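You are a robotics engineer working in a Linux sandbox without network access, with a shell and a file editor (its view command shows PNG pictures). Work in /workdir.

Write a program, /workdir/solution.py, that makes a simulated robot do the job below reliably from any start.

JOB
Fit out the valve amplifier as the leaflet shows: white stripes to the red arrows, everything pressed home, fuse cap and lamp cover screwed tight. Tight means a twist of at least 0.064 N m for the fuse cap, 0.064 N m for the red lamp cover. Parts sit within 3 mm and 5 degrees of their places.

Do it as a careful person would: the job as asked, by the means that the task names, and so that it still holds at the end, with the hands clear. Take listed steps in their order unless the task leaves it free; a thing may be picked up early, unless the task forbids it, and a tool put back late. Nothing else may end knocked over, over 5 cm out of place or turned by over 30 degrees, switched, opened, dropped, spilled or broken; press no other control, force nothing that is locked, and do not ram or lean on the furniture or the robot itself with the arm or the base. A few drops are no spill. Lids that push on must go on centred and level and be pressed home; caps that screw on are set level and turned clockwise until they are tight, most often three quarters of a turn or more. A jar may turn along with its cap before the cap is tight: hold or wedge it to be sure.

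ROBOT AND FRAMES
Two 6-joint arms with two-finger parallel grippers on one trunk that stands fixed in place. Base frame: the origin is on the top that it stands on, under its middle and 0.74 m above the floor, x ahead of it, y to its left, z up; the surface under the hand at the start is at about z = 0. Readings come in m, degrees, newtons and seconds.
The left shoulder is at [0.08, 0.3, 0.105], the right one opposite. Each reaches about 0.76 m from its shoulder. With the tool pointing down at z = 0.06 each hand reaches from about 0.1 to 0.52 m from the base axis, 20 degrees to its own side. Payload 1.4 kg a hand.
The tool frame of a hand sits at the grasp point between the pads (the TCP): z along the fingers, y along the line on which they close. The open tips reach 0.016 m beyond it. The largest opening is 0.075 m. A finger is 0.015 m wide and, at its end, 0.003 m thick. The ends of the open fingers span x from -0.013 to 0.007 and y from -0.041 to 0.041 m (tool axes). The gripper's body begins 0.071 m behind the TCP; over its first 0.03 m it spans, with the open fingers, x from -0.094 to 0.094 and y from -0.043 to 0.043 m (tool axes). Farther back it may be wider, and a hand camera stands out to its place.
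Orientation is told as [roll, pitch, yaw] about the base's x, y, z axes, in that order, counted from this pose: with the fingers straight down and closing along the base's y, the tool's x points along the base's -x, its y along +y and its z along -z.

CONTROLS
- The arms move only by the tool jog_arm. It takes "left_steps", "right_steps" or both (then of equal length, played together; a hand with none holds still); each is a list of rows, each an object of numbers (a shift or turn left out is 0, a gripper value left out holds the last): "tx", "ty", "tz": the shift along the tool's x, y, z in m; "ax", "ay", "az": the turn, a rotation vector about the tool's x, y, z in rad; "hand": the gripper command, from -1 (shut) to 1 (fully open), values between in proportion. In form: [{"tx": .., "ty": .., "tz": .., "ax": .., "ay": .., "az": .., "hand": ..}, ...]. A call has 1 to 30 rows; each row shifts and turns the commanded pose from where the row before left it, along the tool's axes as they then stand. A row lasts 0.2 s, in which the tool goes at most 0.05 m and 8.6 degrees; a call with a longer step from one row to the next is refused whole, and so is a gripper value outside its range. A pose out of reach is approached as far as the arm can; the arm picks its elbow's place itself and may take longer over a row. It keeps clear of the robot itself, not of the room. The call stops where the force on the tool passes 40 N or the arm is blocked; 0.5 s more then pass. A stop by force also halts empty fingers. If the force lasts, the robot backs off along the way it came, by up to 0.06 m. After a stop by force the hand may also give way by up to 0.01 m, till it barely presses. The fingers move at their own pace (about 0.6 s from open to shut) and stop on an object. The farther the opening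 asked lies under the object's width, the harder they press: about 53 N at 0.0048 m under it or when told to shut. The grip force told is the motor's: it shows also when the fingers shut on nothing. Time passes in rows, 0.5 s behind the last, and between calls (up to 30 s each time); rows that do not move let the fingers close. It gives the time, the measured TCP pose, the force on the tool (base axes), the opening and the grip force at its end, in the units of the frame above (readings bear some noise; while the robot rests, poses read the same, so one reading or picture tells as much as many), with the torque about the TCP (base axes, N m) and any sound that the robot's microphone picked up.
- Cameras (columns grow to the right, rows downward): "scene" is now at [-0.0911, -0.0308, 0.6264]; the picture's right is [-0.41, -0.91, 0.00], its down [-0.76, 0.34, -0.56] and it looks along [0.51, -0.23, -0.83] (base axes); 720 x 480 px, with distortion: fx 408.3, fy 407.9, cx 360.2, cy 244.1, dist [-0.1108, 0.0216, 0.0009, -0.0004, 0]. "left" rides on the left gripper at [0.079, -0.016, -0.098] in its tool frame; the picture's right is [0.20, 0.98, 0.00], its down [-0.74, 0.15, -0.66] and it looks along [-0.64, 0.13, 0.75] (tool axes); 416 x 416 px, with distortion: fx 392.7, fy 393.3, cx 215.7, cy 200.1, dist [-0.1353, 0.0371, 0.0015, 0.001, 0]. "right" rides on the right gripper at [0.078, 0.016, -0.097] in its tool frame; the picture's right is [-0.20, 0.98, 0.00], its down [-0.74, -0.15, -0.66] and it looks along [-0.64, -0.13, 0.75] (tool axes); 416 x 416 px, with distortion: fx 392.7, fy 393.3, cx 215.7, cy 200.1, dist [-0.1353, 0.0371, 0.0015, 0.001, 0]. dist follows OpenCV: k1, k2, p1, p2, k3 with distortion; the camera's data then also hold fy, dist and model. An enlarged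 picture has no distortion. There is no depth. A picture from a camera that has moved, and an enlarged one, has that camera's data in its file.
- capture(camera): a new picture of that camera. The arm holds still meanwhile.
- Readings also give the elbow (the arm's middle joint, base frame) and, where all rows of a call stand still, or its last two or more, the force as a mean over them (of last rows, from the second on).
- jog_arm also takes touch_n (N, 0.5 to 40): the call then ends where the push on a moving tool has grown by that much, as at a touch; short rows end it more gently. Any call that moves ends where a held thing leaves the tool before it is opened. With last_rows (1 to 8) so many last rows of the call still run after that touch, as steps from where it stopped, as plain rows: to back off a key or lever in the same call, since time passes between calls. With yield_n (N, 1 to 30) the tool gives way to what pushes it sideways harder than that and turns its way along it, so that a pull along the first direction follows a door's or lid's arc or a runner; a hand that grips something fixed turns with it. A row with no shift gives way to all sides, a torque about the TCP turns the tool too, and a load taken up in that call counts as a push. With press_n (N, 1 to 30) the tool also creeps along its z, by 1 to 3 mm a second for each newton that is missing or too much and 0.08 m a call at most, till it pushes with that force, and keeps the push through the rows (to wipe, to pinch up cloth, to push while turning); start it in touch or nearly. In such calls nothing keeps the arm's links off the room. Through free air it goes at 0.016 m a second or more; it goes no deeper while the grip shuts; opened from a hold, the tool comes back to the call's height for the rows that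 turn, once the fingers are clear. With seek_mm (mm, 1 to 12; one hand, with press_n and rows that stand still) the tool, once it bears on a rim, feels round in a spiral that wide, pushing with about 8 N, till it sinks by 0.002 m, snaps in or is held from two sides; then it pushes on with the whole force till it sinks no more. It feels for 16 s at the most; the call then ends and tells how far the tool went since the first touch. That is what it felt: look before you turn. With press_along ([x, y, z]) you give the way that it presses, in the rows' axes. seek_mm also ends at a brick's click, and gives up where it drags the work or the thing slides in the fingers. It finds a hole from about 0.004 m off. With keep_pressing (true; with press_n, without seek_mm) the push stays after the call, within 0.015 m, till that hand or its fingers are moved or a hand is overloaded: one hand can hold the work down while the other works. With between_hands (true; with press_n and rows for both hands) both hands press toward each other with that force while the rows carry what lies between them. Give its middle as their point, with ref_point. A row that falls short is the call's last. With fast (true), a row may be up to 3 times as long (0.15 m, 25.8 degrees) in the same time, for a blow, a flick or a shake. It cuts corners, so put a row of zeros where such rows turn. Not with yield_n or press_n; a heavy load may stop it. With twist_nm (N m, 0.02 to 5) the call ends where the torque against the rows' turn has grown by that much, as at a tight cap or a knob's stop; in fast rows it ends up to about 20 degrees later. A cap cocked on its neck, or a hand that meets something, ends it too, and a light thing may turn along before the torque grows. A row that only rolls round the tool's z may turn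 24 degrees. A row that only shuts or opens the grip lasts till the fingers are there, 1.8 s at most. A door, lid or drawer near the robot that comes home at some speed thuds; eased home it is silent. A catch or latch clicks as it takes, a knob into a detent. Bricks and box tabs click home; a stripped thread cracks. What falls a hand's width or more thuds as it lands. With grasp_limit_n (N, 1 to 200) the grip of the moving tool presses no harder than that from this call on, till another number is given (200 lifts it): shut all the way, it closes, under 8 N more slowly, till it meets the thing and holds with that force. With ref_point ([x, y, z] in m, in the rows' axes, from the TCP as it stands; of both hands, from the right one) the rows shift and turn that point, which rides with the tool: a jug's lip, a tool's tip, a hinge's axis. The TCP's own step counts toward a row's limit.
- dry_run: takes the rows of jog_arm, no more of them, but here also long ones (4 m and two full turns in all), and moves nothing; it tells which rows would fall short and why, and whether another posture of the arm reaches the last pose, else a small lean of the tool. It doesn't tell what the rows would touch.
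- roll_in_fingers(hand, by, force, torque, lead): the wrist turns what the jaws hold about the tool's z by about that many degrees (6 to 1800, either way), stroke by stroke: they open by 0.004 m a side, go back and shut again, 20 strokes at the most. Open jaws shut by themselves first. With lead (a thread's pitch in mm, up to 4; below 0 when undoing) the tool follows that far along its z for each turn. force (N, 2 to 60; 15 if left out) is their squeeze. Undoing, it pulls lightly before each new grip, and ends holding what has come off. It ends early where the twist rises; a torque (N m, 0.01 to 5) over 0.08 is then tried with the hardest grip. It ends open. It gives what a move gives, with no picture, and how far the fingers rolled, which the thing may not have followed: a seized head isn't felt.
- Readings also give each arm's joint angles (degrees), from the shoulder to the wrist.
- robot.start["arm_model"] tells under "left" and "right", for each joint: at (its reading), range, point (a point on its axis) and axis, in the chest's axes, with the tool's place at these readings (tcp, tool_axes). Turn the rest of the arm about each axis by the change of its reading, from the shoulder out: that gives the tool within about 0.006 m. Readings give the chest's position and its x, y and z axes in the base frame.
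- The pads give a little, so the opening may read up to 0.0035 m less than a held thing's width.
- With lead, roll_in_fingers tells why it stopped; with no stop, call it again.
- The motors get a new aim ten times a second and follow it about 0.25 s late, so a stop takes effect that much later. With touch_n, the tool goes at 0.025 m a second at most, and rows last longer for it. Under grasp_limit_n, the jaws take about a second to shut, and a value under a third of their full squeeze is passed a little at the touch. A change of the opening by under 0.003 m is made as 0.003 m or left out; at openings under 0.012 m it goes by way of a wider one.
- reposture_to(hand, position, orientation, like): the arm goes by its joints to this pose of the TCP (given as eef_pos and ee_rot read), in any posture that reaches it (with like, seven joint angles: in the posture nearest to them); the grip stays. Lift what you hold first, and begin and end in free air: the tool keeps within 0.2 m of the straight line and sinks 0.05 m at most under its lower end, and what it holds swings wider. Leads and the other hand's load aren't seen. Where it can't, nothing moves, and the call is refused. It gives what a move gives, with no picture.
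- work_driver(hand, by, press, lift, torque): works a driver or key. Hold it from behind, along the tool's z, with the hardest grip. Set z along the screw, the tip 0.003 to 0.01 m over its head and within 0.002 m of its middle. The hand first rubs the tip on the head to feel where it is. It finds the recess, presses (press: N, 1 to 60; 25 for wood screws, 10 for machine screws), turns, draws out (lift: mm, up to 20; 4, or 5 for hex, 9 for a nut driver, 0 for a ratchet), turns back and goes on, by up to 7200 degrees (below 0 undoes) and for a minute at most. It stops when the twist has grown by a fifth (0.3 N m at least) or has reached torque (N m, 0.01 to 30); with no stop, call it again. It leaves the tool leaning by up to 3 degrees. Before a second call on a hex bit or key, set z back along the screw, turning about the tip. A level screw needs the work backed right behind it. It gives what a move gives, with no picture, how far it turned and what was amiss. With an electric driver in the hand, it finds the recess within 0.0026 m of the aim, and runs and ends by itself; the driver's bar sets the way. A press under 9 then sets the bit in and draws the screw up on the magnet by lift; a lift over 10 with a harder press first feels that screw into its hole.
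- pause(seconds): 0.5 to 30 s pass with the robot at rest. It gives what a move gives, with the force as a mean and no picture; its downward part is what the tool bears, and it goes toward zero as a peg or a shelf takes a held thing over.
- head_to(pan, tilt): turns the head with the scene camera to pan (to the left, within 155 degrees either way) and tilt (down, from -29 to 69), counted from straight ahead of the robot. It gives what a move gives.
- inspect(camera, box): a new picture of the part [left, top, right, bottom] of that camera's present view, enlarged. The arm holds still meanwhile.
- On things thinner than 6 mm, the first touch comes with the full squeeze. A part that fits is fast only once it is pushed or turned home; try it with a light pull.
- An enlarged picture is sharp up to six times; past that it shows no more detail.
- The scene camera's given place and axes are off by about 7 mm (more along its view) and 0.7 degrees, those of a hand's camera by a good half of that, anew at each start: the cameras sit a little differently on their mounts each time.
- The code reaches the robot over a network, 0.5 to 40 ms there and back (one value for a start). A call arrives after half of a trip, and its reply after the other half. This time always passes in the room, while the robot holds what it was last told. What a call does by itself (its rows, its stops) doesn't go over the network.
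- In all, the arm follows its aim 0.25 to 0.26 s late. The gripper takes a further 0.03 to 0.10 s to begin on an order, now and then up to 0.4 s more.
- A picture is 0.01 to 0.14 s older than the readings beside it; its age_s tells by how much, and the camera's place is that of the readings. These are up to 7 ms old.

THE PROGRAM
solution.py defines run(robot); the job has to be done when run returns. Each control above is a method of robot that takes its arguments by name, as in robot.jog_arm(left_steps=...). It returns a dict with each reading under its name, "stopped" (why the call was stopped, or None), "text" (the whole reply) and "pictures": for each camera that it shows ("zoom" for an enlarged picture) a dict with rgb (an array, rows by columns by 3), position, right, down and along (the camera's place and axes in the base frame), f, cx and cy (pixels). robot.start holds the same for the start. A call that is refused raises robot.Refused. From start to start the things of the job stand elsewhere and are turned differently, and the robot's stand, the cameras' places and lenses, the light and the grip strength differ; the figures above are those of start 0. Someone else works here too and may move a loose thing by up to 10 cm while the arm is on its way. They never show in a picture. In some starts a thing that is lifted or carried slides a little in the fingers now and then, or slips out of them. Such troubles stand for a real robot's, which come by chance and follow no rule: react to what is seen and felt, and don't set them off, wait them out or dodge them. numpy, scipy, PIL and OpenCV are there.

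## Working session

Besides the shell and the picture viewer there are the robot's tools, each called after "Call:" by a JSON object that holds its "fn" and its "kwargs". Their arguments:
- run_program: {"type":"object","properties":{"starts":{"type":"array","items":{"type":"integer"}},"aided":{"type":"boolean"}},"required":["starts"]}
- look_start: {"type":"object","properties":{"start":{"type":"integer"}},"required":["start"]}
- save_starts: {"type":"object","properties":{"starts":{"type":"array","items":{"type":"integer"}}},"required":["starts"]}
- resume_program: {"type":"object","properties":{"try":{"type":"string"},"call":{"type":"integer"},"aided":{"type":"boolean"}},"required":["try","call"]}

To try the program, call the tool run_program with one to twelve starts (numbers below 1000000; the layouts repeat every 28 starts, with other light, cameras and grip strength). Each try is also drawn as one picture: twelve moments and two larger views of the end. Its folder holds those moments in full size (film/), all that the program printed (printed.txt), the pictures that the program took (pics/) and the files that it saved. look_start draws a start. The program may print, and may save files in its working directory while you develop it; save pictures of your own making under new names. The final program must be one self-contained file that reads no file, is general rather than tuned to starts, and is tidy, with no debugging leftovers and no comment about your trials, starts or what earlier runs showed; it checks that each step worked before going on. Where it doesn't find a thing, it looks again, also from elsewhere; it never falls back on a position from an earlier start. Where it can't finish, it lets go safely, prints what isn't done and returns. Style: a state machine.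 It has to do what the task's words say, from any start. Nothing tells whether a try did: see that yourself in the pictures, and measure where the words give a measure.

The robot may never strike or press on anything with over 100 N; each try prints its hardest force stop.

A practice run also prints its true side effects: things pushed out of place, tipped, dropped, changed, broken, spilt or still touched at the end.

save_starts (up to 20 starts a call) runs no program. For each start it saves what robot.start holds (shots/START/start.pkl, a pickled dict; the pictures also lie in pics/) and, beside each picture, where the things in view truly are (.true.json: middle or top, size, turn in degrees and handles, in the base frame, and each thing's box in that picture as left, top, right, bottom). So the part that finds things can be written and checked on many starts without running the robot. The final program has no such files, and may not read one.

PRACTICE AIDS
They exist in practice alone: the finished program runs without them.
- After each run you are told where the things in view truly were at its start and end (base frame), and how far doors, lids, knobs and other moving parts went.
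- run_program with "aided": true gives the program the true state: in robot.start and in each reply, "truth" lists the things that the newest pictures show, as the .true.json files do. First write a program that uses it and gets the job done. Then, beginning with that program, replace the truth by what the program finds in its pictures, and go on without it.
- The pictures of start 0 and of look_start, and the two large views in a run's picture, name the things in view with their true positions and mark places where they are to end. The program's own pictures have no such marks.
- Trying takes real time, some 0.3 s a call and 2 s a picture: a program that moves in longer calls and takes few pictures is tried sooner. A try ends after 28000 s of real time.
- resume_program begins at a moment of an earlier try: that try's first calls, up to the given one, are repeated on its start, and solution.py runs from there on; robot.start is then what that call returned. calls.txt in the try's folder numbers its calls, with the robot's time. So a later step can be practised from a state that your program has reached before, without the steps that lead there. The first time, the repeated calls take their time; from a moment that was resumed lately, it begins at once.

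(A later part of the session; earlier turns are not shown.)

```bash
cd /workdir; cat src/70_plan.py
```

```text
# ----------------------------------------------------------------------------
# Planning how a part gets to its seat, by way of rests where it is gripped anew
# ----------------------------------------------------------------------------

PARK = np.array([0, -45, 100, 20, 90, 0]) * DEG
SPINS = 24
SPIN_STEP = 2 * np.pi / SPINS
LEANS = np.array([0] + [sign * lean for lean in (8, 16, 24, 32, 40, 45, 50, 55, 60, 68, 79, 90, 105, 120) for sign in (1, -1)]) * DEG
FINGER_ROOM, PAD_GIVE, LEAST_GAP, LEAST_MARGIN, HOVER = 0.005, 0.001, 0.003, 3 * DEG, 0.035
AWKWARD, HOPELESS, ARC_STEP = 8.0, 20.0, 8 * DEG
SHOVING_OPENING, RUN_UP = 0.006, 0.012
DECK_RESTS = [(-0.066, -0.045), (0.03, 0.155), (0.0, -0.168)]
RACK_RESTS = [(-0.062, 0.0), (0.062, 0.0)]
TRAY_RESTS = [(x, y) for x in (-0.045, 0.02, 0.085) for y in (-0.04, 0.04)]


@functools.cache
def grasps_of(kind):
    """The ways to hold a part: for each the side, the opening and the tool's pose in the part's frame.

    The fingers close across the axis. With no lean they point down along it; the hand's camera is on the x side.
    """
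    heights, solids, grasps = np.linspace(0, kind.length, 100), Part(kind, pose()).solids(), []
    for height, lean in itertools.product(np.array(kind.holds) * MM, LEANS):
        bite = np.clip(kind.radius_at(height) - 0.006, 0.002, 0.006)
        tool = pose(axis_turn(1, lean) @ np.diag([1, -1, -1]), (0, 0, height)) @ pose(place=(0, 0, bite - TIP_Z))
        x, _, z = apply(inverse(tool), heights[:, None] * UP).T
        radius = kind.radius_at(heights[(z < TIP_Z) & (z > -0.04) & (x < FINGER_EDGE_X) & (x > finger_back(z))]).max()
        for side in SIDES:
            palm = hand_spheres(side, 0)
            palm = palm[palm[:, 2] < -0.06]
            if radius < kind.radius_at(height) + 0.0012 and gaps(solids, apply(tool, palm[:, :3]), palm[:, 3], floor=False) > 0.006:
                grasps.append((side, 2 * (kind.radius + FINGER_ROOM), tool))
    return grasps


def margins(calibration, side, joints):
    return joint_margin(joints - calibration.joint_errors(side, np.zeros(6)))


def empty_hand(side, opening, solids):
    """A router for the open hand while the other arm is parked."""
    return Router(side, solids + idle_arm(other_side(side), PARK), hand_spheres(side, opening))


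def room_for(calibration, router, tools):
    """The gap round the arm at tool poses; -1 where it does not reach."""
    joints = joints_for(router.side, tools)
    good = margins(calibration, router.side, joints) > LEAST_MARGIN / 2
    room = np.full(good.shape, -1.0)
    room[good] = router.gaps(joints[good])
    return room


def shut_gaps(solids, tools, widths):
    """How far the fingers stay from other things once they are shut to these widths."""
    shut, wide = hand_spheres("left", 0.0), hand_spheres("left", 1.0)
    fingers = (shut + (wide - shut) * np.asarray(widths)[..., None, None])[..., wide[:, 1] != shut[:, 1], :]
    return gaps(solids, apply(tools, fingers[..., :3]), fingers[..., 3], floor=False)


def way_off(calibration, router, tool, length):
    """The shift, between the fingers, by which the tool best gets clear from a pose, and the least gap on that way."""
    back, inward = -tool[:3, 2], unit((arm_root(router.side) - tool[:3, 3]) * (1, 1, 0))
    ways = np.array([back, back + 0.5 * UP, back + 2 * UP, UP, UP + 0.5 * inward, back + UP + inward, back + 0.5 * inward, back + 2 * inward,
                     UP - 0.4 * inward, UP - inward])
    ways = length * unit(ways - np.outer(ways @ tool[:3, 1], tool[:3, 1]))
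    shares = np.array([0.15, 0.4, 0.7, 1.0])
    room = room_for(calibration, router, shifted(tool, ways[:, None] * shares[:, None]))
    best = np.argmax(np.minimum(room, 0.002 + 0.01 * shares).sum(1) + 3 * np.minimum(room.min(1), 0.003) - 0.0002 * np.arange(len(ways)))
    return ways[best], room[best].min()


def way_from(calibration, bench, part, side, opening, tool):
    """The same for the open hand, so far that it is well clear of the part."""
    router, hand = empty_hand(side, opening, bench.obstacles([part]) + part.solids()), hand_spheres(side, opening)
    way = None
    for length in (HOVER, 0.05, 0.065, 0.08):
        longer, room = way_off(calibration, router, tool, length)
        if way is not None and room < 0:
            break
        way = longer
        if gaps(part.solids(), apply(shifted(tool, way), hand[:, :3]), hand[:, 3], floor=False) > 0.009:
            break
    return way, room


@dataclass(eq=False)
class Rest:
    """A pose in which a part may be, but for its spin, and how far it has to be lifted from there."""

    frame: np.ndarray
    lift: float = 0.02
    cost: float = 0.0


class Hole(Rest):
    """A rest in the rack, which a valve finds as it does a seat."""

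    rim = RACK_TOP - 0.002
    ledges, play, slide, slant = (rim,), 0.0008, 0.0065, 20 * DEG


@dataclass
class Pick:
    """How a part is taken: the open hand comes to the tool pose from that pose shifted by the way."""

    cost: float
    side: str
    opening: float
    tool: np.ndarray
    way: np.ndarray


def rest_of(part):
    """The rest in which a part is, and its spin there."""
    if part.stands:
        return Rest(part.frame, max(part.depth + 0.007, 0.02)), 0
    frame = along_axis(part.frame[:3, 2], part.frame[:3, 3])
    return Rest(frame), round(heading((inverse(frame) @ part.frame)[:3, 0]) / SPIN_STEP)


def free_rests(bench, part, solids):
    """Places where a part can be put down: lying on the mat, standing on something flat, or in the rack."""
    kind, spots = part.kind, level_grid((0.1, 0.56), (-0.8, 0.7), 0.0, 0.025).reshape(-1, 3)
    spots = spots[on_mat(bench.site, spots, 0.08)]
    room = np.min([gaps(solids, spots[:, None] + height * UP, 0.0, floor=False) for height in (0.003, 0.03)], 0)
    reach = np.min([abs(np.linalg.norm(spots - arm_root(side) * (1, 1, 0), axis=1) - 0.3) for side in SIDES], 0)
    merit, rests = np.where((room > min(kind.length / 2 + 0.012, FAR - 0.001)) & (reach < 0.2), room - 0.1 * reach, -np.inf), []
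    for _ in range(14):
        spot = spots[np.argmax(merit)]
        if np.isinf(merit.max()):
            break
        merit[np.linalg.norm(spots - spot, axis=1) < 0.08] = -np.inf
        feet, axes = bench.laid(kind, np.tile(spot, (12, 1)), heading(circle(12)))
        rests += [Rest(along_axis(axis, foot), cost=0.2) for foot, axis in zip(feet, axes)]
        if kind.radius > 0.004 and not kind.stripe:
            rests.append(Rest(pose(place=spot), cost=0.1))
    raised = [Hole(bench.rack @ flat_pose(*hole, 0, RACK_FOOT), 0.032, 0.3) for hole in RACK_HOLES if kind.stripe]
    for frame, top, places in ((bench.chassis, DECK_Z, DECK_RESTS), (bench.rack, RACK_TOP, RACK_RESTS), (bench.tray, TRAY_TOP, TRAY_RESTS)):
        raised += [Rest(frame @ flat_pose(*place, 0, top), cost=0.3) for place in places if 0.006 < kind.radius < 0.012]
    above = [rest.frame[:3, 3] + (rest.lift - 0.02 + kind.radius + 0.012) * UP for rest in raised]
    return rests + list(itertools.compress(raised, gaps(solids, np.reshape(above, (-1, 1, 3)), kind.radius, floor=False) > 0.006))


def crowding(gap):
    return 0.8 * np.clip(1.3 - gap / 0.01, 0, 1) ** 2 + 0.15 * np.clip(1 - gap / 0.03, 0, 1)


class Reaches:
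    """All the ways in which an arm can hold a part at some rests; the fields are arrays of equal length.

    The caution is the share of the least gap and margin that is kept to; it is less once the part is in the hand.
    """

    def __init__(self, calibration, solids, part, rests, grasps, slant=0.15, caution=1.0):
        frames, lifts = np.reshape([rest.frame for rest in rests], (-1, 4, 4)), np.array([rest.lift for rest in rests])
        holds = spun(np.arange(SPINS) * SPIN_STEP)[:, None] @ np.array([tool for _, _, tool in grasps])
        upward = np.einsum("ri,sgij->rsgj", frames[:, 2, :3], holds[..., :3, 1:3])
        level = (upward[..., 1] < -0.45) & (abs(upward[..., 0]) < slant)
        cameras = np.array([tool @ calibration.mount(side) for side, _, tool in grasps])[:, :3, 3]
        facing, rows = abs(unit(cameras - UP * part.kind.length / 2)[:, 2]), []
        hidden = 0.3 * (facing > END_ON) + 0.5 * (facing > np.cos(13 * DEG)) * bool(part.kind.stripe)
        for side, opening in sorted({grasp[:2] for grasp in grasps}):
            rest, spin, grasp = np.nonzero(level & [grasp[:2] == (side, opening) for grasp in grasps])
            tools = frames[rest] @ holds[spin, grasp]
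            joints, above = (joints_for(side, shifted(tools, share * lifts[rest, None] * UP)) for share in (0, 1))
            margin = np.minimum(margins(calibration, side, joints), margins(calibration, side, above))
            good, router = np.flatnonzero(margin > caution * LEAST_MARGIN), empty_hand(side, opening, solids)
            for batch in np.array_split(good, 1 + len(good) // 400):
                gap = router.gaps(joints[batch])
                cost = crowding(gap) + 0.2 * np.clip(1 - margin[batch] / (15 * DEG), 0, 1) + 0.25 * (1 + tools[batch, 2, 2])
                cost += abs(tools[batch, 2, 1]) + hidden[grasp[batch]] + part.dislike(side, joints[batch])
                rows.append(np.column_stack([rest[batch], spin[batch], grasp[batch], cost, joints[batch]])[gap > caution * LEAST_GAP])
        table = np.concatenate(rows)
        self.rest, self.spin, self.grasp = table[:, :3].T.astype(int)
        self.cost, self.joints = table[:, 3], table[:, 4:]

    def least(self, rows, count, values):
        """For each row and spin, the least of these ways' costs added to a table's values at the opposite spin."""
        best = np.full((count, SPINS), np.inf)
        np.minimum.at(best, rows, self.cost[:, None] + np.take_along_axis(values, (self.spin[:, None] - np.arange(SPINS)) % SPINS, 1))
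        return best


def detour(posture, joints):
    """The cost of getting from where the arm is; it makes a new plan keep to the last one."""
    return 0.3 * np.tanh(sweep(posture, joints) / 8)


class TightSpot:
    """The search for some hold on a part that is too far away or too close to other things for the plain ones.

    A hold is given by the tool's three angles, the height on the part, how far the fingertips pass
    its axis, where across the pads that lies, how much the way in is steeper than the tool, and how
    much nearer one finger comes to the part than the other.
    """

    def __init__(self, calibration, solids, part, side, posture, haste):
        self.calibration, self.part, self.side, self.posture, self.haste = calibration, part, side, posture, haste
        kind, self.router = part.kind, empty_hand(side, 0.0, solids)
        self.low = np.array([-75 * DEG, -60 * DEG, -np.pi, 0.018 if kind.stripe else 0.003, 0.0015, -0.01, 0.0, -kind.radius / 4])
        self.high = np.array([75 * DEG, 60 * DEG, np.pi, kind.length - 0.004, 0.008, 0.004, 1.5, kind.radius / 4])
        heights = np.union1d(kind.heights, np.linspace(0, kind.length, 9))[:, None, None]
        self.skin = apply(part.frame, (heights * UP + kind.radius_at(heights) * circle(12)).reshape(-1, 3))
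        self.shut = hand_spheres(side, 0.0)
        self.parting = hand_spheres(side, 1.0) - self.shut

    def holds(self, values):
        """Tool poses, openings and ways in."""
        pitch, slant, roll, height, bite, across, steeper, aside = np.clip(values, self.low, self.high).T
        turn = axis_turn(2, heading(self.part.middle - arm_root(self.side))) @ axis_turn(1, pitch) @ axis_turn(0, slant)
        pad = np.column_stack([np.maximum(across, finger_back(TIP_Z - bite) + 0.003), 0 * bite, TIP_Z - bite])
        tools = pose(turn @ axis_turn(2, roll) @ TOOL_DOWN, self.part.point(height)) @ pose(place=-pad)
        x, y, z = np.moveaxis(apply(inverse(tools), self.skin), -1, 0)
        between = (z < TIP_Z + 0.006) & (x < FINGER_EDGE_X + 0.006) & (x > finger_back(z) - 0.006)
        half = np.maximum(np.where(between, abs(y), 0).max(1), self.part.kind.radius_at(height))
        return shifted(tools, aside[:, None] * tools[:, :3, 1]), 2 * (half + 0.0035), HOVER * unit(steeper[:, None] * UP - tools[:, :3, 2])

    def rate(self, values):
        """How good holds are, and their least gaps."""
        tools, openings, ways = self.holds(values)
        skew = np.arcsin(np.minimum(abs(tools[:, :3, 1] @ self.part.frame[:3, 2]), 1))
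        path = joints_for(self.side, shifted(tools, np.array([0, 0.5, 1])[:, None, None] * ways))
        good = (margins(self.calibration, self.side, path).min(0) > LEAST_MARGIN) & (openings < FULL_OPENING)
        good &= (skew < 25 * DEG) | (self.part.kind.length < 0.03)
        palm, room = self.shut[self.shut[:, 2] < -0.06], np.full(len(values), -1.0)
        if good.any():
            self.router.on_tool = self.shut + self.parting * openings[good, None, None]
            room[good] = np.min([self.router.gaps(joints[good]) for joints in path] + [
                gaps(self.part.solids(), apply(tools[good], palm[:, :3]), palm[:, 3], floor=False),
                shut_gaps(self.router.solids, tools[good], 2 * self.part.kind.radius_at(values[good, 3]) - PAD_GIVE)], 0)
        merit = np.minimum(room, 0.007) + 0.8 * np.clip(values[:, 4], 0, 0.005) - 0.007 * np.minimum(skew, 100 * DEG - skew)
        bother = 0.01 * self.haste * detour(self.posture, path[2]) + 0.003 * self.part.dislike(self.side, path[0])
        bother -= 0.3 * np.minimum(own_arm_gaps(self.side, path[0]), 0)
        lean = np.arccos(np.clip(-tools[:, :3, 2] @ self.part.frame[:3, 2], -1, 1))
        if self.part.kind.length < 0.05:
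            bother += 0.004 * np.clip(lean - 50 * DEG, 0, 50 * DEG) + 0.1 * abs(values[:, 3] - self.part.kind.holds[-1] * MM)
        else:
            bother += 0.3 * np.maximum(0.012 - self.part.kind.from_ends(values[:, 3]), 0)
        return merit - np.nan_to_num(bother) - 0.002 * abs(tools[:, 2, 1]) - 0.6 * abs(values[:, 7]), room

    def picks(self):
        """Some good holds that differ from one another; after setbacks, a light brush against other things is put up with."""
        values = np.random.default_rng(self.part.setbacks).uniform(self.low, self.high, (6000, len(self.low)))
        least = 0.0005 - 0.001 * min(self.part.setbacks, 3)
        merits, found = self.rate(values)[0], []
        spread = (self.high - self.low) * (0.06, 0.06, 0.025, 0.15, 0.2, 0.2, 0.2, 0.2)
        while len(found) < 6 and merits.max() > -0.5:
            seed = values[np.argmax(merits)]
            merits[np.linalg.norm(values[:, :3] - seed[:3], axis=1) < 0.5] = -1
            found.append(seed + climb(lambda offsets, _: self.rate(seed + offsets)[0], spread, 8, 64))
        holds = zip(*self.rate(np.array(found)), *self.holds(np.array(found))) if found else ()
        return [Pick(HOPELESS / 2 - 100 * merit, self.side, opening, tool, way) for merit, room, tool, opening, way in holds if room > least]


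class Plan:
    """What it costs to bring a part to one of some seats, from each rest and each grasp, at each spin of its stripe.

    Rests keep clear of the later solids, which are those of the parts still to be seated.
    """

    def __init__(self, calibration, bench, part, seats, later):
        self.calibration, self.bench, self.part, self.seats, self.later = calibration, bench, part, seats, later
        kind, solids = part.kind, bench.obstacles([part]) + later
        self.grasps = grasps_of(kind)
        self.rests = free_rests(bench, part, solids)
        between = Reaches(calibration, solids, part, self.rests, self.grasps)
        self.to_seat = np.full((len(self.grasps), SPINS), np.inf)
        ways = self.seat_ways(self.grasps)
        np.minimum.at(self.to_seat, (ways.grasp, ways.spin), ways.cost)
        if not kind.stripe:
            self.to_seat[:] = self.to_seat.min(1, keepdims=True)
        self.by_rest = np.full(self.to_seat.shape, np.inf)
        for _ in range(4):
            onward = between.least(between.rest, len(self.rests), np.minimum(self.to_seat, self.by_rest)[between.grasp])
            self.from_rest = np.minimum(onward, HOPELESS) + np.array([1 + rest.cost for rest in self.rests])[:, None]
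            self.by_rest = between.least(between.grasp, len(self.grasps), self.from_rest[between.rest])

    def seat_ways(self, grasps, caution=1.0):
        kind = self.part.kind
        rests = [Rest(seat.frame(self.bench.chassis), seat.lift) for seat in self.seats]
        ways = Reaches(self.calibration, self.bench.obstacles([self.part]), self.part, rests, grasps, caution=caution)
        lean = np.array([np.arctan2(-tool[0, 2], -tool[2, 2]) for _, _, tool in grasps])[ways.grasp]
        ways.cost += (10 if kind in SCREWED else 4) * ((lean - 12 * DEG) / (45 * DEG)) ** 2
        foot = apply(inverse(np.array([tool @ self.calibration.mount(side) for side, _, tool in grasps])), [(0, 0, -self.seats[0].view)])[:, 0]
        ways.cost += 6 * np.maximum(-foot[:, 1] / foot[:, 2] - 0.36, 0)[ways.grasp]
        if kind.stripe:
            turn = abs(wrap(ways.spin * SPIN_STEP))
            ways.cost += np.where((turn < 50 * DEG) & (lean > -20 * DEG), 0.3 * turn, np.inf)
        return ways

    def pick(self, may_seat, rig, haste=1):
        """How the part is best taken from where it is, or None; the more haste, the nearer to where the arms stand."""
        rest, spin = rest_of(self.part)
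        solids, postures = self.bench.obstacles([self.part]), {side: rig.joints(side) for side in SIDES}
        ways = Reaches(self.calibration, solids, self.part, [rest], self.grasps, 0.3)
        facing = abs(wrap(np.arange(SPINS) * SPIN_STEP)) < 1.5 * SPIN_STEP
        direct = may_seat & (facing | self.part.stripe_seen | (not self.part.kind.stripe))
        onward = np.minimum(np.where(direct, self.to_seat, np.inf), self.by_rest)
        now = np.array([postures[side] for side, _, _ in self.grasps])[ways.grasp]
        costs = ways.cost + onward[ways.grasp, (ways.spin - spin) % SPINS] + haste * detour(now, ways.joints)
        for index in np.argsort(costs)[:min(25, np.sum(costs < HOPELESS))]:
            side, opening, _ = self.grasps[ways.grasp[index]]
            tool = tool_pose(side, ways.joints[index])
            way, room = way_from(self.calibration, self.bench, self.part, side, opening, tool)
            width = 2 * self.part.kind.radius_at(pinched(self.part.kind, inverse(tool) @ self.part.frame)[1]) - PAD_GIVE
            if min(room, shut_gaps(solids, tool, width)) > 0.002 and rig.would_reach(side, tool):
                return Pick(costs[index], side, opening, tool, way)
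        picks = [pick for side in SIDES for pick in TightSpot(self.calibration, solids, self.part, side, postures[side], haste).picks()]
        return next((pick for pick in sorted(picks, key=lambda pick: pick.cost) if rig.would_reach(pick.side, pick.tool)), None)

    def puts(self, side, opening, grip, may_seat, may_rack):
        """The seats and rests for a part that is held so, best first, each with the part's pose there."""
        spin = heading(inverse(grip)[:3, 1]) + np.pi / 2
        whole, choices = round(spin / SPIN_STEP), []
        if may_seat:
            turn = whole * SPIN_STEP if self.part.kind.stripe else spin
            ways = self.seat_ways([(side, opening, spun(-turn) @ inverse(grip))], 0.5)
            costs = np.where((ways.spin == whole % SPINS) | (not self.part.kind.stripe), ways.cost, np.inf)
            choices += [(cost, self.seats[rest], self.seats[rest].frame(self.bench.chassis) @ spun(at * SPIN_STEP - turn))
                        for cost, rest, at in zip(costs, ways.rest, ways.spin)]
        solids = self.bench.obstacles([self.part])
        router = empty_hand(side, opening, solids)
        for rests, later in ((self.rests, self.later), (self.rests, []), (self.tipped_rests(), [])):
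            ways = Reaches(self.calibration, solids + later, self.part, rests, [(side, opening, spun(-spin) @ inverse(grip))], 0.75)
            costs = ways.cost + (self.from_rest[ways.rest, (ways.spin - whole) % SPINS] if rests is self.rests else 0)
            choices += [(cost, rests[rest], rests[rest].frame @ spun(at * SPIN_STEP - spin))
                        for cost, rest, at in zip(costs, ways.rest, ways.spin) if may_rack or not isinstance(rests[rest], Hole)]
            for cost, place, frame in sorted((choice for choice in choices if np.isfinite(choice[0])), key=lambda choice: choice[0])[:40]:
                column = shifted(frame @ inverse(grip), np.linspace(0, place.lift, 5)[:, None] * UP)
                if room_for(self.calibration, router, column).min() > 0.001:
                    yield place, frame
            choices = []

    def tipped_rests(self):
        """Poses on the mat from which the part falls over into a rest, for a hold that allows nothing better."""
        rests = []
        for rest, tip in itertools.product(self.rests, (-50 * DEG, -25 * DEG, 25 * DEG, 50 * DEG)):
            if abs(rest.frame[2, 2]) < 0.8 and (abs(tip) < 30 * DEG or self.part.kind.length < 0.05):
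                frame = rest.frame @ pose(axis_turn(1, tip))
                middle = apply(rest.frame, UP * self.part.kind.length / 2) - apply(frame, UP * self.part.kind.length / 2)
                rests.append(Rest(shifted(frame, np.append(middle[:2], 0.0015 - Part(self.part.kind, frame).corners()[:, 2].min()))))
        return rests


def strokes_for(calibration, bench, part):
    """The straight, free pushes that bring a part to where there is a plain hold on it, best first."""
    solids, spheres, (rest, _) = bench.obstacles([part]), part.spheres(), rest_of(part)
    ways = circle(8) if part.stands else np.outer((1, -1), unit(part.frame[:3, 2] * (1, 1, 0)))
    lengths = np.arange(0, 0.19, 0.012)
    strokes = ways[:, None] * lengths[:, None]
    room = gaps(solids, apply(part.frame, spheres[:, :3]) + strokes[..., None, :], spheres[:, 3], floor=False)
    ends = part.middle + strokes
    is_free = (room > min(room[0, 0], 0) - 0.002) & on_mat(bench.site, ends, 0.05) & (bench.level_at(ends) > bench.level_at(part.middle) - 0.01)
    free, costs = np.argwhere(np.minimum.accumulate(is_free | (lengths == 0), 1)), np.full(is_free.shape, np.inf)
    holds = Reaches(calibration, solids, part, [Rest(shifted(rest.frame, strokes[way, length])) for way, length in free], grasps_of(part.kind), 0.3)
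    np.minimum.at(costs, tuple(free[holds.rest].T), holds.cost)
    costs = np.maximum(costs[:, 1:], costs[:, :-1]) + 4 * lengths[1:]
    return strokes[:, 1:].reshape(-1, 3)[np.argsort(costs, None)[:np.isfinite(costs).sum()]]


def shoving_hold(calibration, bench, part):
    """How the shut fingers best come down behind a part to push it, and the stroke that it is to make; or None for both."""
    pitch, slant, roll = np.random.default_rng(part.setbacks).uniform(-1, 1, (3, 1200)) * np.array([[55], [40], [180]]) * DEG
    for stroke in strokes_for(calibration, bench, part)[:9:2]:
        way, picks = unit(stroke), []
        behind = part.middle + way * (((part.corners() - part.middle) @ way).min() - RUN_UP)
        for side in SIDES:
            turn = axis_turn(2, heading(behind - arm_root(side))) @ axis_turn(1, pitch) @ axis_turn(0, slant) @ axis_turn(2, roll)
            tools = pose(turn @ TOOL_DOWN, behind) @ pose(place=(0.004 - TIP_Z) * UP)
            ways, room = 0.05 * unit(UP - tools[:, :3, 2]), np.full(len(tools), 0.01)
            for up, along in ((0, 0), (0, 1), (0.5, 0), (1, 0), (0, 0.25), (0, 0.5), (0, 0.75), (0.5, 1), (1, 1)):
                router, left = empty_hand(side, SHOVING_OPENING, bench.obstacles([part] if along else [])), room > 0.0015
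                poses = shifted(tools, up * ways + along * (stroke + RUN_UP * way))
                room[left] = np.minimum(room[left], room_for(calibration, router, poses[left]))
            costs = 1 + tools[:, 2, 2] - 200 * room + part.dislike(side, np.nan_to_num(joints_for(side, tools)))
            picks += [Pick(costs[index], side, SHOVING_OPENING, tools[index], ways[index]) for index in np.flatnonzero(room > 0.0015)]
        if picks:
            return min(picks, key=lambda pick: pick.cost), stroke
    return None, None


def pressing_hold(calibration, bench, part):
    """How the fingertips best come down on the top of a part in its seat; or None."""
    kind = part.kind
    opening = 2 * (kind.radius_at(kind.length - 0.003) - 0.0045)
    tools = pose(axis_turn(1, LEANS[:11]) @ np.diag([1, -1, -1]), kind.length * UP) @ pose(place=-TIP_Z * UP)
    grasps = [(side, opening, tool) for side in SIDES for tool in tools]
    ways = Reaches(calibration, bench.obstacles([part]), part, [Rest(part.frame, 0.01)], grasps)
    costs = ways.cost + 6 * (np.tile(LEANS[:11], 2)[ways.grasp] - 8 * DEG) ** 2
    for index in np.argsort(costs)[:25]:
        side = grasps[ways.grasp[index]][0]
        tool = tool_pose(side, ways.joints[index])
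        way, room = way_from(calibration, bench, part, side, opening, shifted(tool, 0.004 * UP))
        if room > 0.002:
            return Pick(costs[index], side, opening, tool, way)
    return None


def turning_hold(calibration, bench, part):
    """The hold on a cap in which it can be turned farthest, and the tool's poses clockwise from there; or None for both."""
    spins, holds = -np.arange(0, 2 * np.pi - 0.01, ARC_STEP), []
    for side, opening, grasp in grasps_of(part.kind):
        tools = pose(place=part.frame[:3, 3]) @ spun(spins) @ grasp
        room = room_for(calibration, empty_hand(side, opening, bench.obstacles([part])), tools)
        joints = joints_for(side, tools)
        free = (room > 0.004) & (sweep(joints, np.roll(joints, 1, 0)) < 3) & (grasp[2, 2] < -0.6)
        free &= apply(grasp, TIP_Z * UP)[2] < part.kind.holds[0] * MM
        for first in np.flatnonzero(free):
            arc = (first + np.arange(min(np.argmin(np.roll(free, -first)), 20))) % len(spins)
            if len(arc) > 3:
                cost = 20 / len(arc) + crowding(room[arc].min()) + 3 * (1 + grasp[2, 2]) + part.dislike(side, joints[first])
                holds.append((cost, side, opening, tools[arc]))
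    for cost, side, opening, tools in sorted(holds, key=lambda hold: hold[0])[:25]:
        way, room = way_from(calibration, bench, part, side, opening, tools[0])
        if room > 0.002:
            return Pick(cost, side, opening, tools[0], way), tools
    return None, None
```

```bash
cd /workdir; cat src/90_job.py; cat /tmp/w/sv13.py
```

```text
# ----------------------------------------------------------------------------
# The job
# ----------------------------------------------------------------------------

MOST_SETBACKS, MOST_SETBACKS_OF_SEAT, MOST_LEGS, MOST_SECONDS = 60, 24, 110, 4200
MOST_STRIPE_ERROR = 4 * DEG


class State(enum.Enum):
    """Each state is worked by the job's method of that name, which returns the next state."""

    PREPARE = "prepare"
    CHECK_CHASSIS = "check_chassis"
    SURVEY = "survey"
    SEARCH = "search"
    CHOOSE = "choose"
    MAKE_ROOM = "make_room"
    APPROACH = "approach"
    GRASP = "grasp"
    CARRY = "carry"
    SET_DOWN = "set_down"
    INSERT = "insert"
    CONFIRM = "confirm"
    LOOK_AGAIN = "look_again"
    PRESS = "press"
    SCREW = "screw"
    RECOVER = "recover"
    FINISH = "finish"
    DONE = "done"


class Job:
    def __init__(self, robot):
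        self.rig, self.seats = Rig(robot), leaflet_seats()
        self.bench = self.arms = self.eyes = self.hands = None
        self.seat = self.part = self.plan = self.pick = self.taken_from = self.place = self.frame = self.goal = None
        self.may_seat = self.calibrated = False
        self.failed_in = self.trouble = self.lost = None
        self.setbacks = self.setbacks_when_checked = self.legs = self.rack_tries = self.seat_tries = 0

    def run(self):
        state = State.PREPARE
        while state is not State.DONE:
            try:
                state = getattr(self, state.value)()
            except Trouble as trouble:
                print(f"{state.value}: {trouble}")
                self.setbacks, self.trouble = self.setbacks + 1, trouble
                if state is not State.RECOVER:
                    self.failed_in = state
                state = State.RECOVER if self.setbacks < MOST_SETBACKS else State.FINISH

    def future_solids(self, seats):
        return [solid for seat in seats if not seat.done for solid in Part(seat.kind, seat.frame(self.bench.chassis)).solids()]

    def plan_for(self, part, seat):
        return Plan(self.rig.calibration, self.bench, part, [seat], self.future_solids(self.seats))

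    # Getting to know the bench

    def prepare(self):
        rig = self.rig
        place = find_chassis(rig.lenses["scene"])
        for y in (0.0, -0.3, 0.3):
            place = place or find_chassis(rig.turn_head(np.array([0.35, y, 0.0])))
        if place is None:
            print("The chassis is nowhere to be seen.")
            return State.FINISH
        rig.calibration.place_chassis(*place)
        self.bench = Bench(rig.calibration.chassis)
        self.arms = Arms(rig, self.bench)
        self.eyes = Eyes(rig, self.bench, self.arms)
        self.hands = Hands(rig, self.bench, self.arms, self.eyes)
        self.arms.park_both()
        self.eyes.calibrate()
        self.calibrated = True
        return State.SURVEY

    def check_chassis(self):
        self.setbacks_when_checked = self.setbacks
        self.arms.park_both()
        self.eyes.check_chassis()
        return State.CHOOSE

    def survey(self):
        self.check_chassis()
        self.eyes.survey()
        return State.SEARCH

    def search(self):
        """Looks for missing parts. One that was lost at its seat and shows nowhere may be cocked there, and will be felt for."""
        if any(self.bench.missing(seat.kind) for seat in self.seats if not seat.done) and self.eyes.search():
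            return State.SEARCH
        lost = self.lost
        if lost and self.bench.missing(lost.kind) and not self.bench.part_in(lost.seat):
            self.bench.parts.append(lost)
            lost.seat.redone, self.lost = True, None
        return State.CHOOSE

    # Choosing what to do next

    def choose(self):
        open_seats = [seat for seat in self.seats if not seat.done]
        due = [seat for seat in open_seats if seat.step == open_seats[0].step and seat.setbacks < MOST_SETBACKS_OF_SEAT]
        if not due or self.legs > MOST_LEGS or self.rig.reply["clock"] > MOST_SECONDS:
            return State.FINISH
        if self.setbacks >= self.setbacks_when_checked + 2:
            return State.CHECK_CHASSIS
        self.seat = min(due, key=lambda seat: (self.bench.part_in(seat) is None, seat.setbacks // 2))
        for part in self.bench.loose(SHIELD):
            if part.seat and part.seat is not self.seat and part.seat.place == self.seat.place and self.move_aside(part):
                return State.APPROACH
        self.part = self.bench.part_in(self.seat)
        if self.part and self.part.fitted:
            return State.PRESS if self.seat.snaps else State.SCREW
        for part in self.bench.loose():
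            if part.sure and not part.safe and self.gets_shut_in(part) and self.move_aside(part):
                return State.APPROACH
        parts = [self.part] if self.part else [part for part in self.bench.loose(self.seat.kind) if not part.seat]
        choices = []
        for part in parts:
            plan = self.plan_for(part, self.seat)
            pick = plan.pick(True, self.rig)
            if pick and pick.cost < HOPELESS:
                choices.append((pick.cost + part.setbacks + 5 * (not part.sure), plan, pick))
        sure = [part for part in parts if part.sure]
        if not sure and not choices or all(part.suspect for part in sure) and self.seat.setbacks >= self.seat.survey_due:
            self.seat.setbacks += 3
            self.seat.survey_due = self.seat.setbacks + 3
            return State.SURVEY
        if choices:
            _, self.plan, self.pick = min(choices, key=lambda choice: choice[0])
            self.part, self.may_seat = self.plan.part, True
            return State.MAKE_ROOM if self.pick.cost > AWKWARD and self.part.setbacks % 4 == 3 else State.APPROACH
        self.seat.setbacks += 1
        self.part, self.may_seat = min(sure, key=lambda part: part.setbacks), False
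        return State.MAKE_ROOM

    def make_room(self):
        """Where a close look shows no good hold on a part, pushes it into the open, or else takes a neighbour away."""
        part, self.goal = self.part, None
        if not part.examined:
            self.eyes.examine(part)
            return State.CHOOSE
        pick, stroke = (None, None) if part.depth else shoving_hold(self.rig.calibration, self.bench, part)
        if pick and part.setbacks < 8:
            self.goal = pick.side, joints_for(pick.side, pick.tool)
            self.arms.travel(pick.side, joints_for(pick.side, shifted(pick.tool, pick.way)), pick.opening)
            self.hands.shove(part, pick, stroke)
            self.seat.setbacks, part.setbacks = self.seat.setbacks + 1, 0
            return State.CHOOSE
        part.setbacks += 1
        near = [(np.linalg.norm(other.middle - part.middle), other) for other in self.bench.loose()]
        for distance, other in sorted(near, key=lambda entry: entry[0]):
            if 0 < distance < 0.12 and self.move_aside(other):
                return State.APPROACH
        return State.CHOOSE

    def gets_shut_in(self, part):
        """Whether the parts that are fitted before this one would leave no good hold on it; it is asked only once."""
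        own = [seat for seat in self.seats if seat.kind is part.kind and not seat.done]
        part.safe = True
        if not own:
            return False
        before = self.future_solids([seat for seat in self.seats if seat.step <= own[0].step and own != [seat]])
        if gaps(before, part.middle[None] + 0.05 * UP, 0.09, floor=False) > 0.05:
            return False
        ways = Reaches(self.rig.calibration, self.bench.obstacles([part]) + before, part, [rest_of(part)[0]], grasps_of(part.kind), 0.3)
        return ways.cost.min(initial=np.inf) > 1.1

    def move_aside(self, part):
        """Plans to bring a part to a good rest before its turn; returns whether that can be done."""
        self.plan = self.plan_for(part, min((seat for seat in self.seats if seat.kind is part.kind), key=lambda seat: seat.done))
        self.part, self.may_seat = part, False
        self.pick = self.plan.pick(False, self.rig)
        return self.pick is not None and self.pick.cost < HOPELESS

    # One leg of a part's way

    def approach(self):
        """Looks at the part from just short of the hold, until the best hold is the one that the hand is at, or the part stays put."""
        rig, arms, part = self.rig, self.arms, self.part
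        self.legs += 1
        for looks in range(1, 8):
            pick, before = self.pick, part.frame
            self.goal = pick.side, joints_for(pick.side, pick.tool)
            hovers = part.examined and (part.oriented or part.kind is not SHIELD)
            if not hovers:
                self.eyes.examine(part)
                part.setbacks += part.kind is SHIELD and not part.oriented
            else:
                arms.travel(pick.side, joints_for(pick.side, shifted(pick.tool, pick.way)), pick.opening)
                self.eyes.check(part)
            self.pick = self.plan.pick(self.may_seat, rig, max(looks - 1, 1))
            if hovers and self.pick and self.pick.side == pick.side:
                step = step_between(rig.tool(pick.side), shifted(self.pick.tool, self.pick.way))
                if np.linalg.norm(step[:3]) < 0.02 and np.linalg.norm(step[3:]) < 20 * DEG:
                    return State.GRASP
            height = pinched(part.kind, inverse(pick.tool) @ before)[1]
            shift = part.point(height) - apply(before, height * UP)
            if hovers and (looks > 3 or not self.pick) and np.linalg.norm(shift) < 0.004:
                self.pick, pick.tool = pick, shifted(pick.tool, shift)
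                return State.GRASP
            if not self.pick:
                raise Trouble(f"there is no hold on the {part.kind.name}")
        raise Trouble(f"no hold on the {part.kind.name} stays good")

    def grasp(self):
        """Takes the part; unless it then shows in a good hold, it will only be laid down again."""
        kind, self.taken_from, self.rack_tries, self.seat_tries = self.part.kind, self.part.frame, 0, 0
        self.hands.take(self.part, self.pick)
        self.hands.lift(self.part.depth)
        self.eyes.look_in_hand()
        if kind.length < 0.05 or kind.from_ends(pinched(kind, self.arms.grip)[1]) > 0.006:
            self.rack_tries, self.seat_tries = 2, (2 * self.part.stripe_seen if kind.stripe else 3) * self.may_seat
        return State.CARRY

    def carry(self):
        arms = self.arms
        puts = self.plan.puts(arms.side, self.pick.opening, arms.grip, self.seat_tries > 0, self.rack_tries > 0)
        for self.place, self.frame in itertools.islice(puts, 12):
            self.goal = arms.side, joints_for(arms.side, self.frame @ inverse(arms.grip))
            for tool in self.hands.lookouts(self.place, self.frame):
                if arms.can_reach(joints_for(arms.side, tool)):
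                    if isinstance(self.place, Hole):
                        self.eyes.look_at_rack(self.goal[1])
                        self.hands.make_sure_of_hold()
                    arms.travel(arms.side, joints_for(arms.side, tool))
                    return State.SET_DOWN if isinstance(self.place, Rest) else State.INSERT
        self.hands.put_back(self.pick)
        raise Trouble(f"there is no place for the {self.part.kind.name} as it was held")

    def set_down(self):
        """Puts the part down; a hold that has left it turned as it was is not tried again."""
        self.hands.put_down(self.place, self.frame)
        if np.linalg.norm(step_between(self.taken_from, self.part.frame)[3:]) < 10 * DEG:
            self.part.shunned.append((self.pick.side, joints_for(self.pick.side, self.pick.tool)))
        return State.CHOOSE

    def insert(self):
        self.hands.insert(self.seat, self.frame)
        return State.CONFIRM

    # Making a part fast in its seat

    def confirm(self):
        """Sees whether the part sits as it should. One that is still to be pressed home will also be felt for."""
        self.goal, seen = None, self.eyes.find_seated(self.part)
        return self.accept(seen) if seen or self.seat.snaps or self.seat.redone else State.LOOK_AGAIN

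    def look_again(self):
        self.eyes.view(self.part)
        seen = self.eyes.find_seated(self.part)
        if seen is None and not self.seat.redone:
            raise Mistaken(f"the {self.part.kind.name} does not show in its seat")
        return self.accept(seen)

    def accept(self, seen):
        """Leaves the part in its seat, unless it shows cocked or with its stripe off the arrow."""
        part, seat = self.part, self.seat
        if seen and seen.is_tipped and self.rig.latches() < 1 and seat.setbacks < MOST_SETBACKS_OF_SEAT / 3:
            part.frame, part.fitted = seen.frame, False
            raise Trouble(f"the {part.kind.name} sits cocked")
        if seen and seen.stripe_seen and not seat.redone:
            if abs(heading((inverse(seat.frame(self.bench.chassis)) @ seen.frame)[:3, 0])) > MOST_STRIPE_ERROR:
                part.frame, part.fitted, seat.redone = along_axis(UP, part.frame[:3, 3], seen.frame[:3, 0]), False, True
                raise Trouble(f"the stripe of the {part.kind.name} is off the arrow")
        part.fitted, seat.done = True, self.rig.latches() > 0 if seat.snaps else part.kind not in SCREWED
        if seat.done:
            self.rig.heard = ""
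        return State.CHOOSE

    def hover_at(self, pick):
        """Brings the hand to just short of a hold on the seated part; returns how far that shows from where it was expected."""
        part = self.part
        if pick is None:
            raise Trouble(f"there is no room to make the {part.kind.name} fast")
        part.shunned.append((pick.side, joints_for(pick.side, pick.tool)))
        self.arms.travel(pick.side, joints_for(pick.side, shifted(pick.tool, pick.way)), pick.opening)
        seen = self.eyes.find_seated(part)
        shift = (seen.middle - part.middle) * (1, 1, 0) if seen and not seen.is_tipped else 0 * UP
        pick.tool = shifted(pick.tool, shift)
        return shift

    def press(self):
        pick = pressing_hold(self.rig.calibration, self.bench, self.part)
        self.hover_at(pick)
        self.hands.press_on_top(self.part, pick)
        if self.rig.latches() < 1:
            self.part.fitted = False
            if self.part.kind is SHIELD and self.rig.popped():
                self.reopen_valve()
            raise Trouble(f"the {self.part.kind.name} does not snap home")
        return State.CONFIRM

    def screw(self):
        pick, arc = turning_hold(self.rig.calibration, self.bench, self.part)
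        shift = self.hover_at(pick)
        if not self.hands.screw_tight(self.part, pick, shifted(arc, shift)):
            self.part.fitted = False
            raise Trouble(f"the {self.part.kind.name} does not get tight")
        self.seat.done = True
        return State.CHOOSE

    # When something has not worked

    def recover(self):
        hands, part, failed_in = self.hands, self.part, self.failed_in
        if isinstance(self.trouble, Astray):
            self.arms.get_clear(self.arms.side)
        for side in SIDES:
            self.rig.relax(side)
        if not self.calibrated:
            return State.PREPARE if self.setbacks < 3 else State.FINISH
        if failed_in in (State.CHECK_CHASSIS, State.SURVEY, State.SEARCH, State.CHOOSE):
            return State.CHOOSE
        if self.goal:
            part.shunned.append(self.goal)
        part.setbacks += 1
        self.seat.setbacks += self.may_seat or part.seat is self.seat
        self.goal, self.failed_in = None, State.CARRY if hands.holds() else State.CHOOSE
        if hands.holds():
            return self.carry_on(failed_in)
        state = self.account_for(part, failed_in)
        if failed_in not in (State.APPROACH, State.CONFIRM, State.LOOK_AGAIN):
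            self.rig.set_fingers(self.arms.side, max(hands.opening, self.rig.width(self.arms.side)))
            hands.back_off(part)
        return state

    def account_for(self, part, failed_in):
        """Settles what has become of the part, which is not in the hand after a setback; returns the next state."""
        seat, slipped = self.seat, self.arms.held is not None
        stuck, missed = isinstance(self.trouble, Stuck), isinstance(self.trouble, Mistaken) and part.seat is seat
        if slipped:
            self.arms.follow()
            self.arms.held = None
        home = shifted(seat.frame(self.bench.chassis), -seat.drop * UP)
        at_seat = part.kind is seat.kind and np.linalg.norm((part.frame - home)[:2, 3]) < 0.01
        state = State.SEARCH
        if stuck and at_seat and failed_in is State.GRASP:
            part.fitted, seat.done = True, part.kind not in SCREWED
        elif at_seat and (slipped or stuck or missed and part.fitted):
            part.seat, part.frame, part.fitted, state = seat, home, False, State.LOOK_AGAIN
        elif (slipped and not part.in_rack or missed) and part in self.bench.parts:
            self.eyes.give_up(part)
            self.lost = part if failed_in is State.LOOK_AGAIN else self.lost
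        part.examined = part.seat is not None
        return state

    def carry_on(self, failed_in):
        """Takes the held part off the place where it has failed, to try there anew or somewhere else; or it is put back."""
        if failed_in is State.GRASP:
            mistaken = isinstance(self.trouble, Mistaken)
            if mistaken:
                self.part.handled = self.part.oriented = False
            if not (self.part.setbacks > 1 if mistaken else isinstance(self.trouble, Astray)):
                self.part.examined = False
                self.hands.put_back(self.pick)
                return State.SEARCH
        if failed_in in (State.SET_DOWN, State.INSERT):
            self.rack_tries -= failed_in is State.SET_DOWN
            self.seat_tries -= failed_in is State.INSERT
            self.hands.lift(max(self.frame[2, 3] + self.place.lift - self.hands.foot()[2], 0.002))
            if failed_in is State.INSERT and self.part.kind is SHIELD and self.rig.latches() < 0:
                self.reopen_valve()
        return State.CARRY

    def reopen_valve(self):
        """The valve that a shield has loosened has to be pressed home anew, and the shield then put on more gently."""
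        self.seat_tries, self.seat.play = 0, max(0.7 * self.seat.play, 0.0006)
        next(seat for seat in self.seats if seat.place == self.seat.place).done = False

    def finish(self):
        try:
            if self.hands and self.hands.holds():
                self.seat_tries = self.rack_tries = 0
                self.carry()
                self.set_down()
            if self.arms:
                self.arms.park_both()
        except Trouble as trouble:
            print(f"finish: {trouble}")
        for seat in self.seats:
            if not seat.done:
                print(f"Not done: step {seat.step}, a {seat.kind.name}.")
        return State.DONE


def run(robot):
    Job(robot).run()
import sys; sys.path.insert(0,'/workdir/dev')
from symb import *
np.set_printoptions(precision=0,suppress=True,linewidth=200)
for i in map(int,sys.argv[1:]):
    B,C=bench_of(i)
    for p in B.parts:
        if p.depth: continue
        c=Reaches(C,B.obstacles([p]),p,[rest_of(p)[0]],grasps_of(p.kind),.3).cost.min(initial=9)
        if c<9: continue
        t=time.time(); ch=lambda v:apply(inverse(B.chassis),v)*1000
        tight=[k for s in SIDES for k in TightSpot(C,B.obstacles([p]),p,s,PARK,1).picks()]
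        t=time.time(); pk,st=shoving_hold(C,B,p)
        print(i,p.kind.name,ch(p.middle),p.frame[:3,2]*100,'tight',len(tight),'%.1f'%min([k.cost for k in tight],default=0),'shove',pk and (pk.side,'%.2f'%pk.cost,pk.tool[:3,2]*100,pk.tool[:3,0]*100,st*1000),'%.0fs'%(time.time()-t),flush=True)
```

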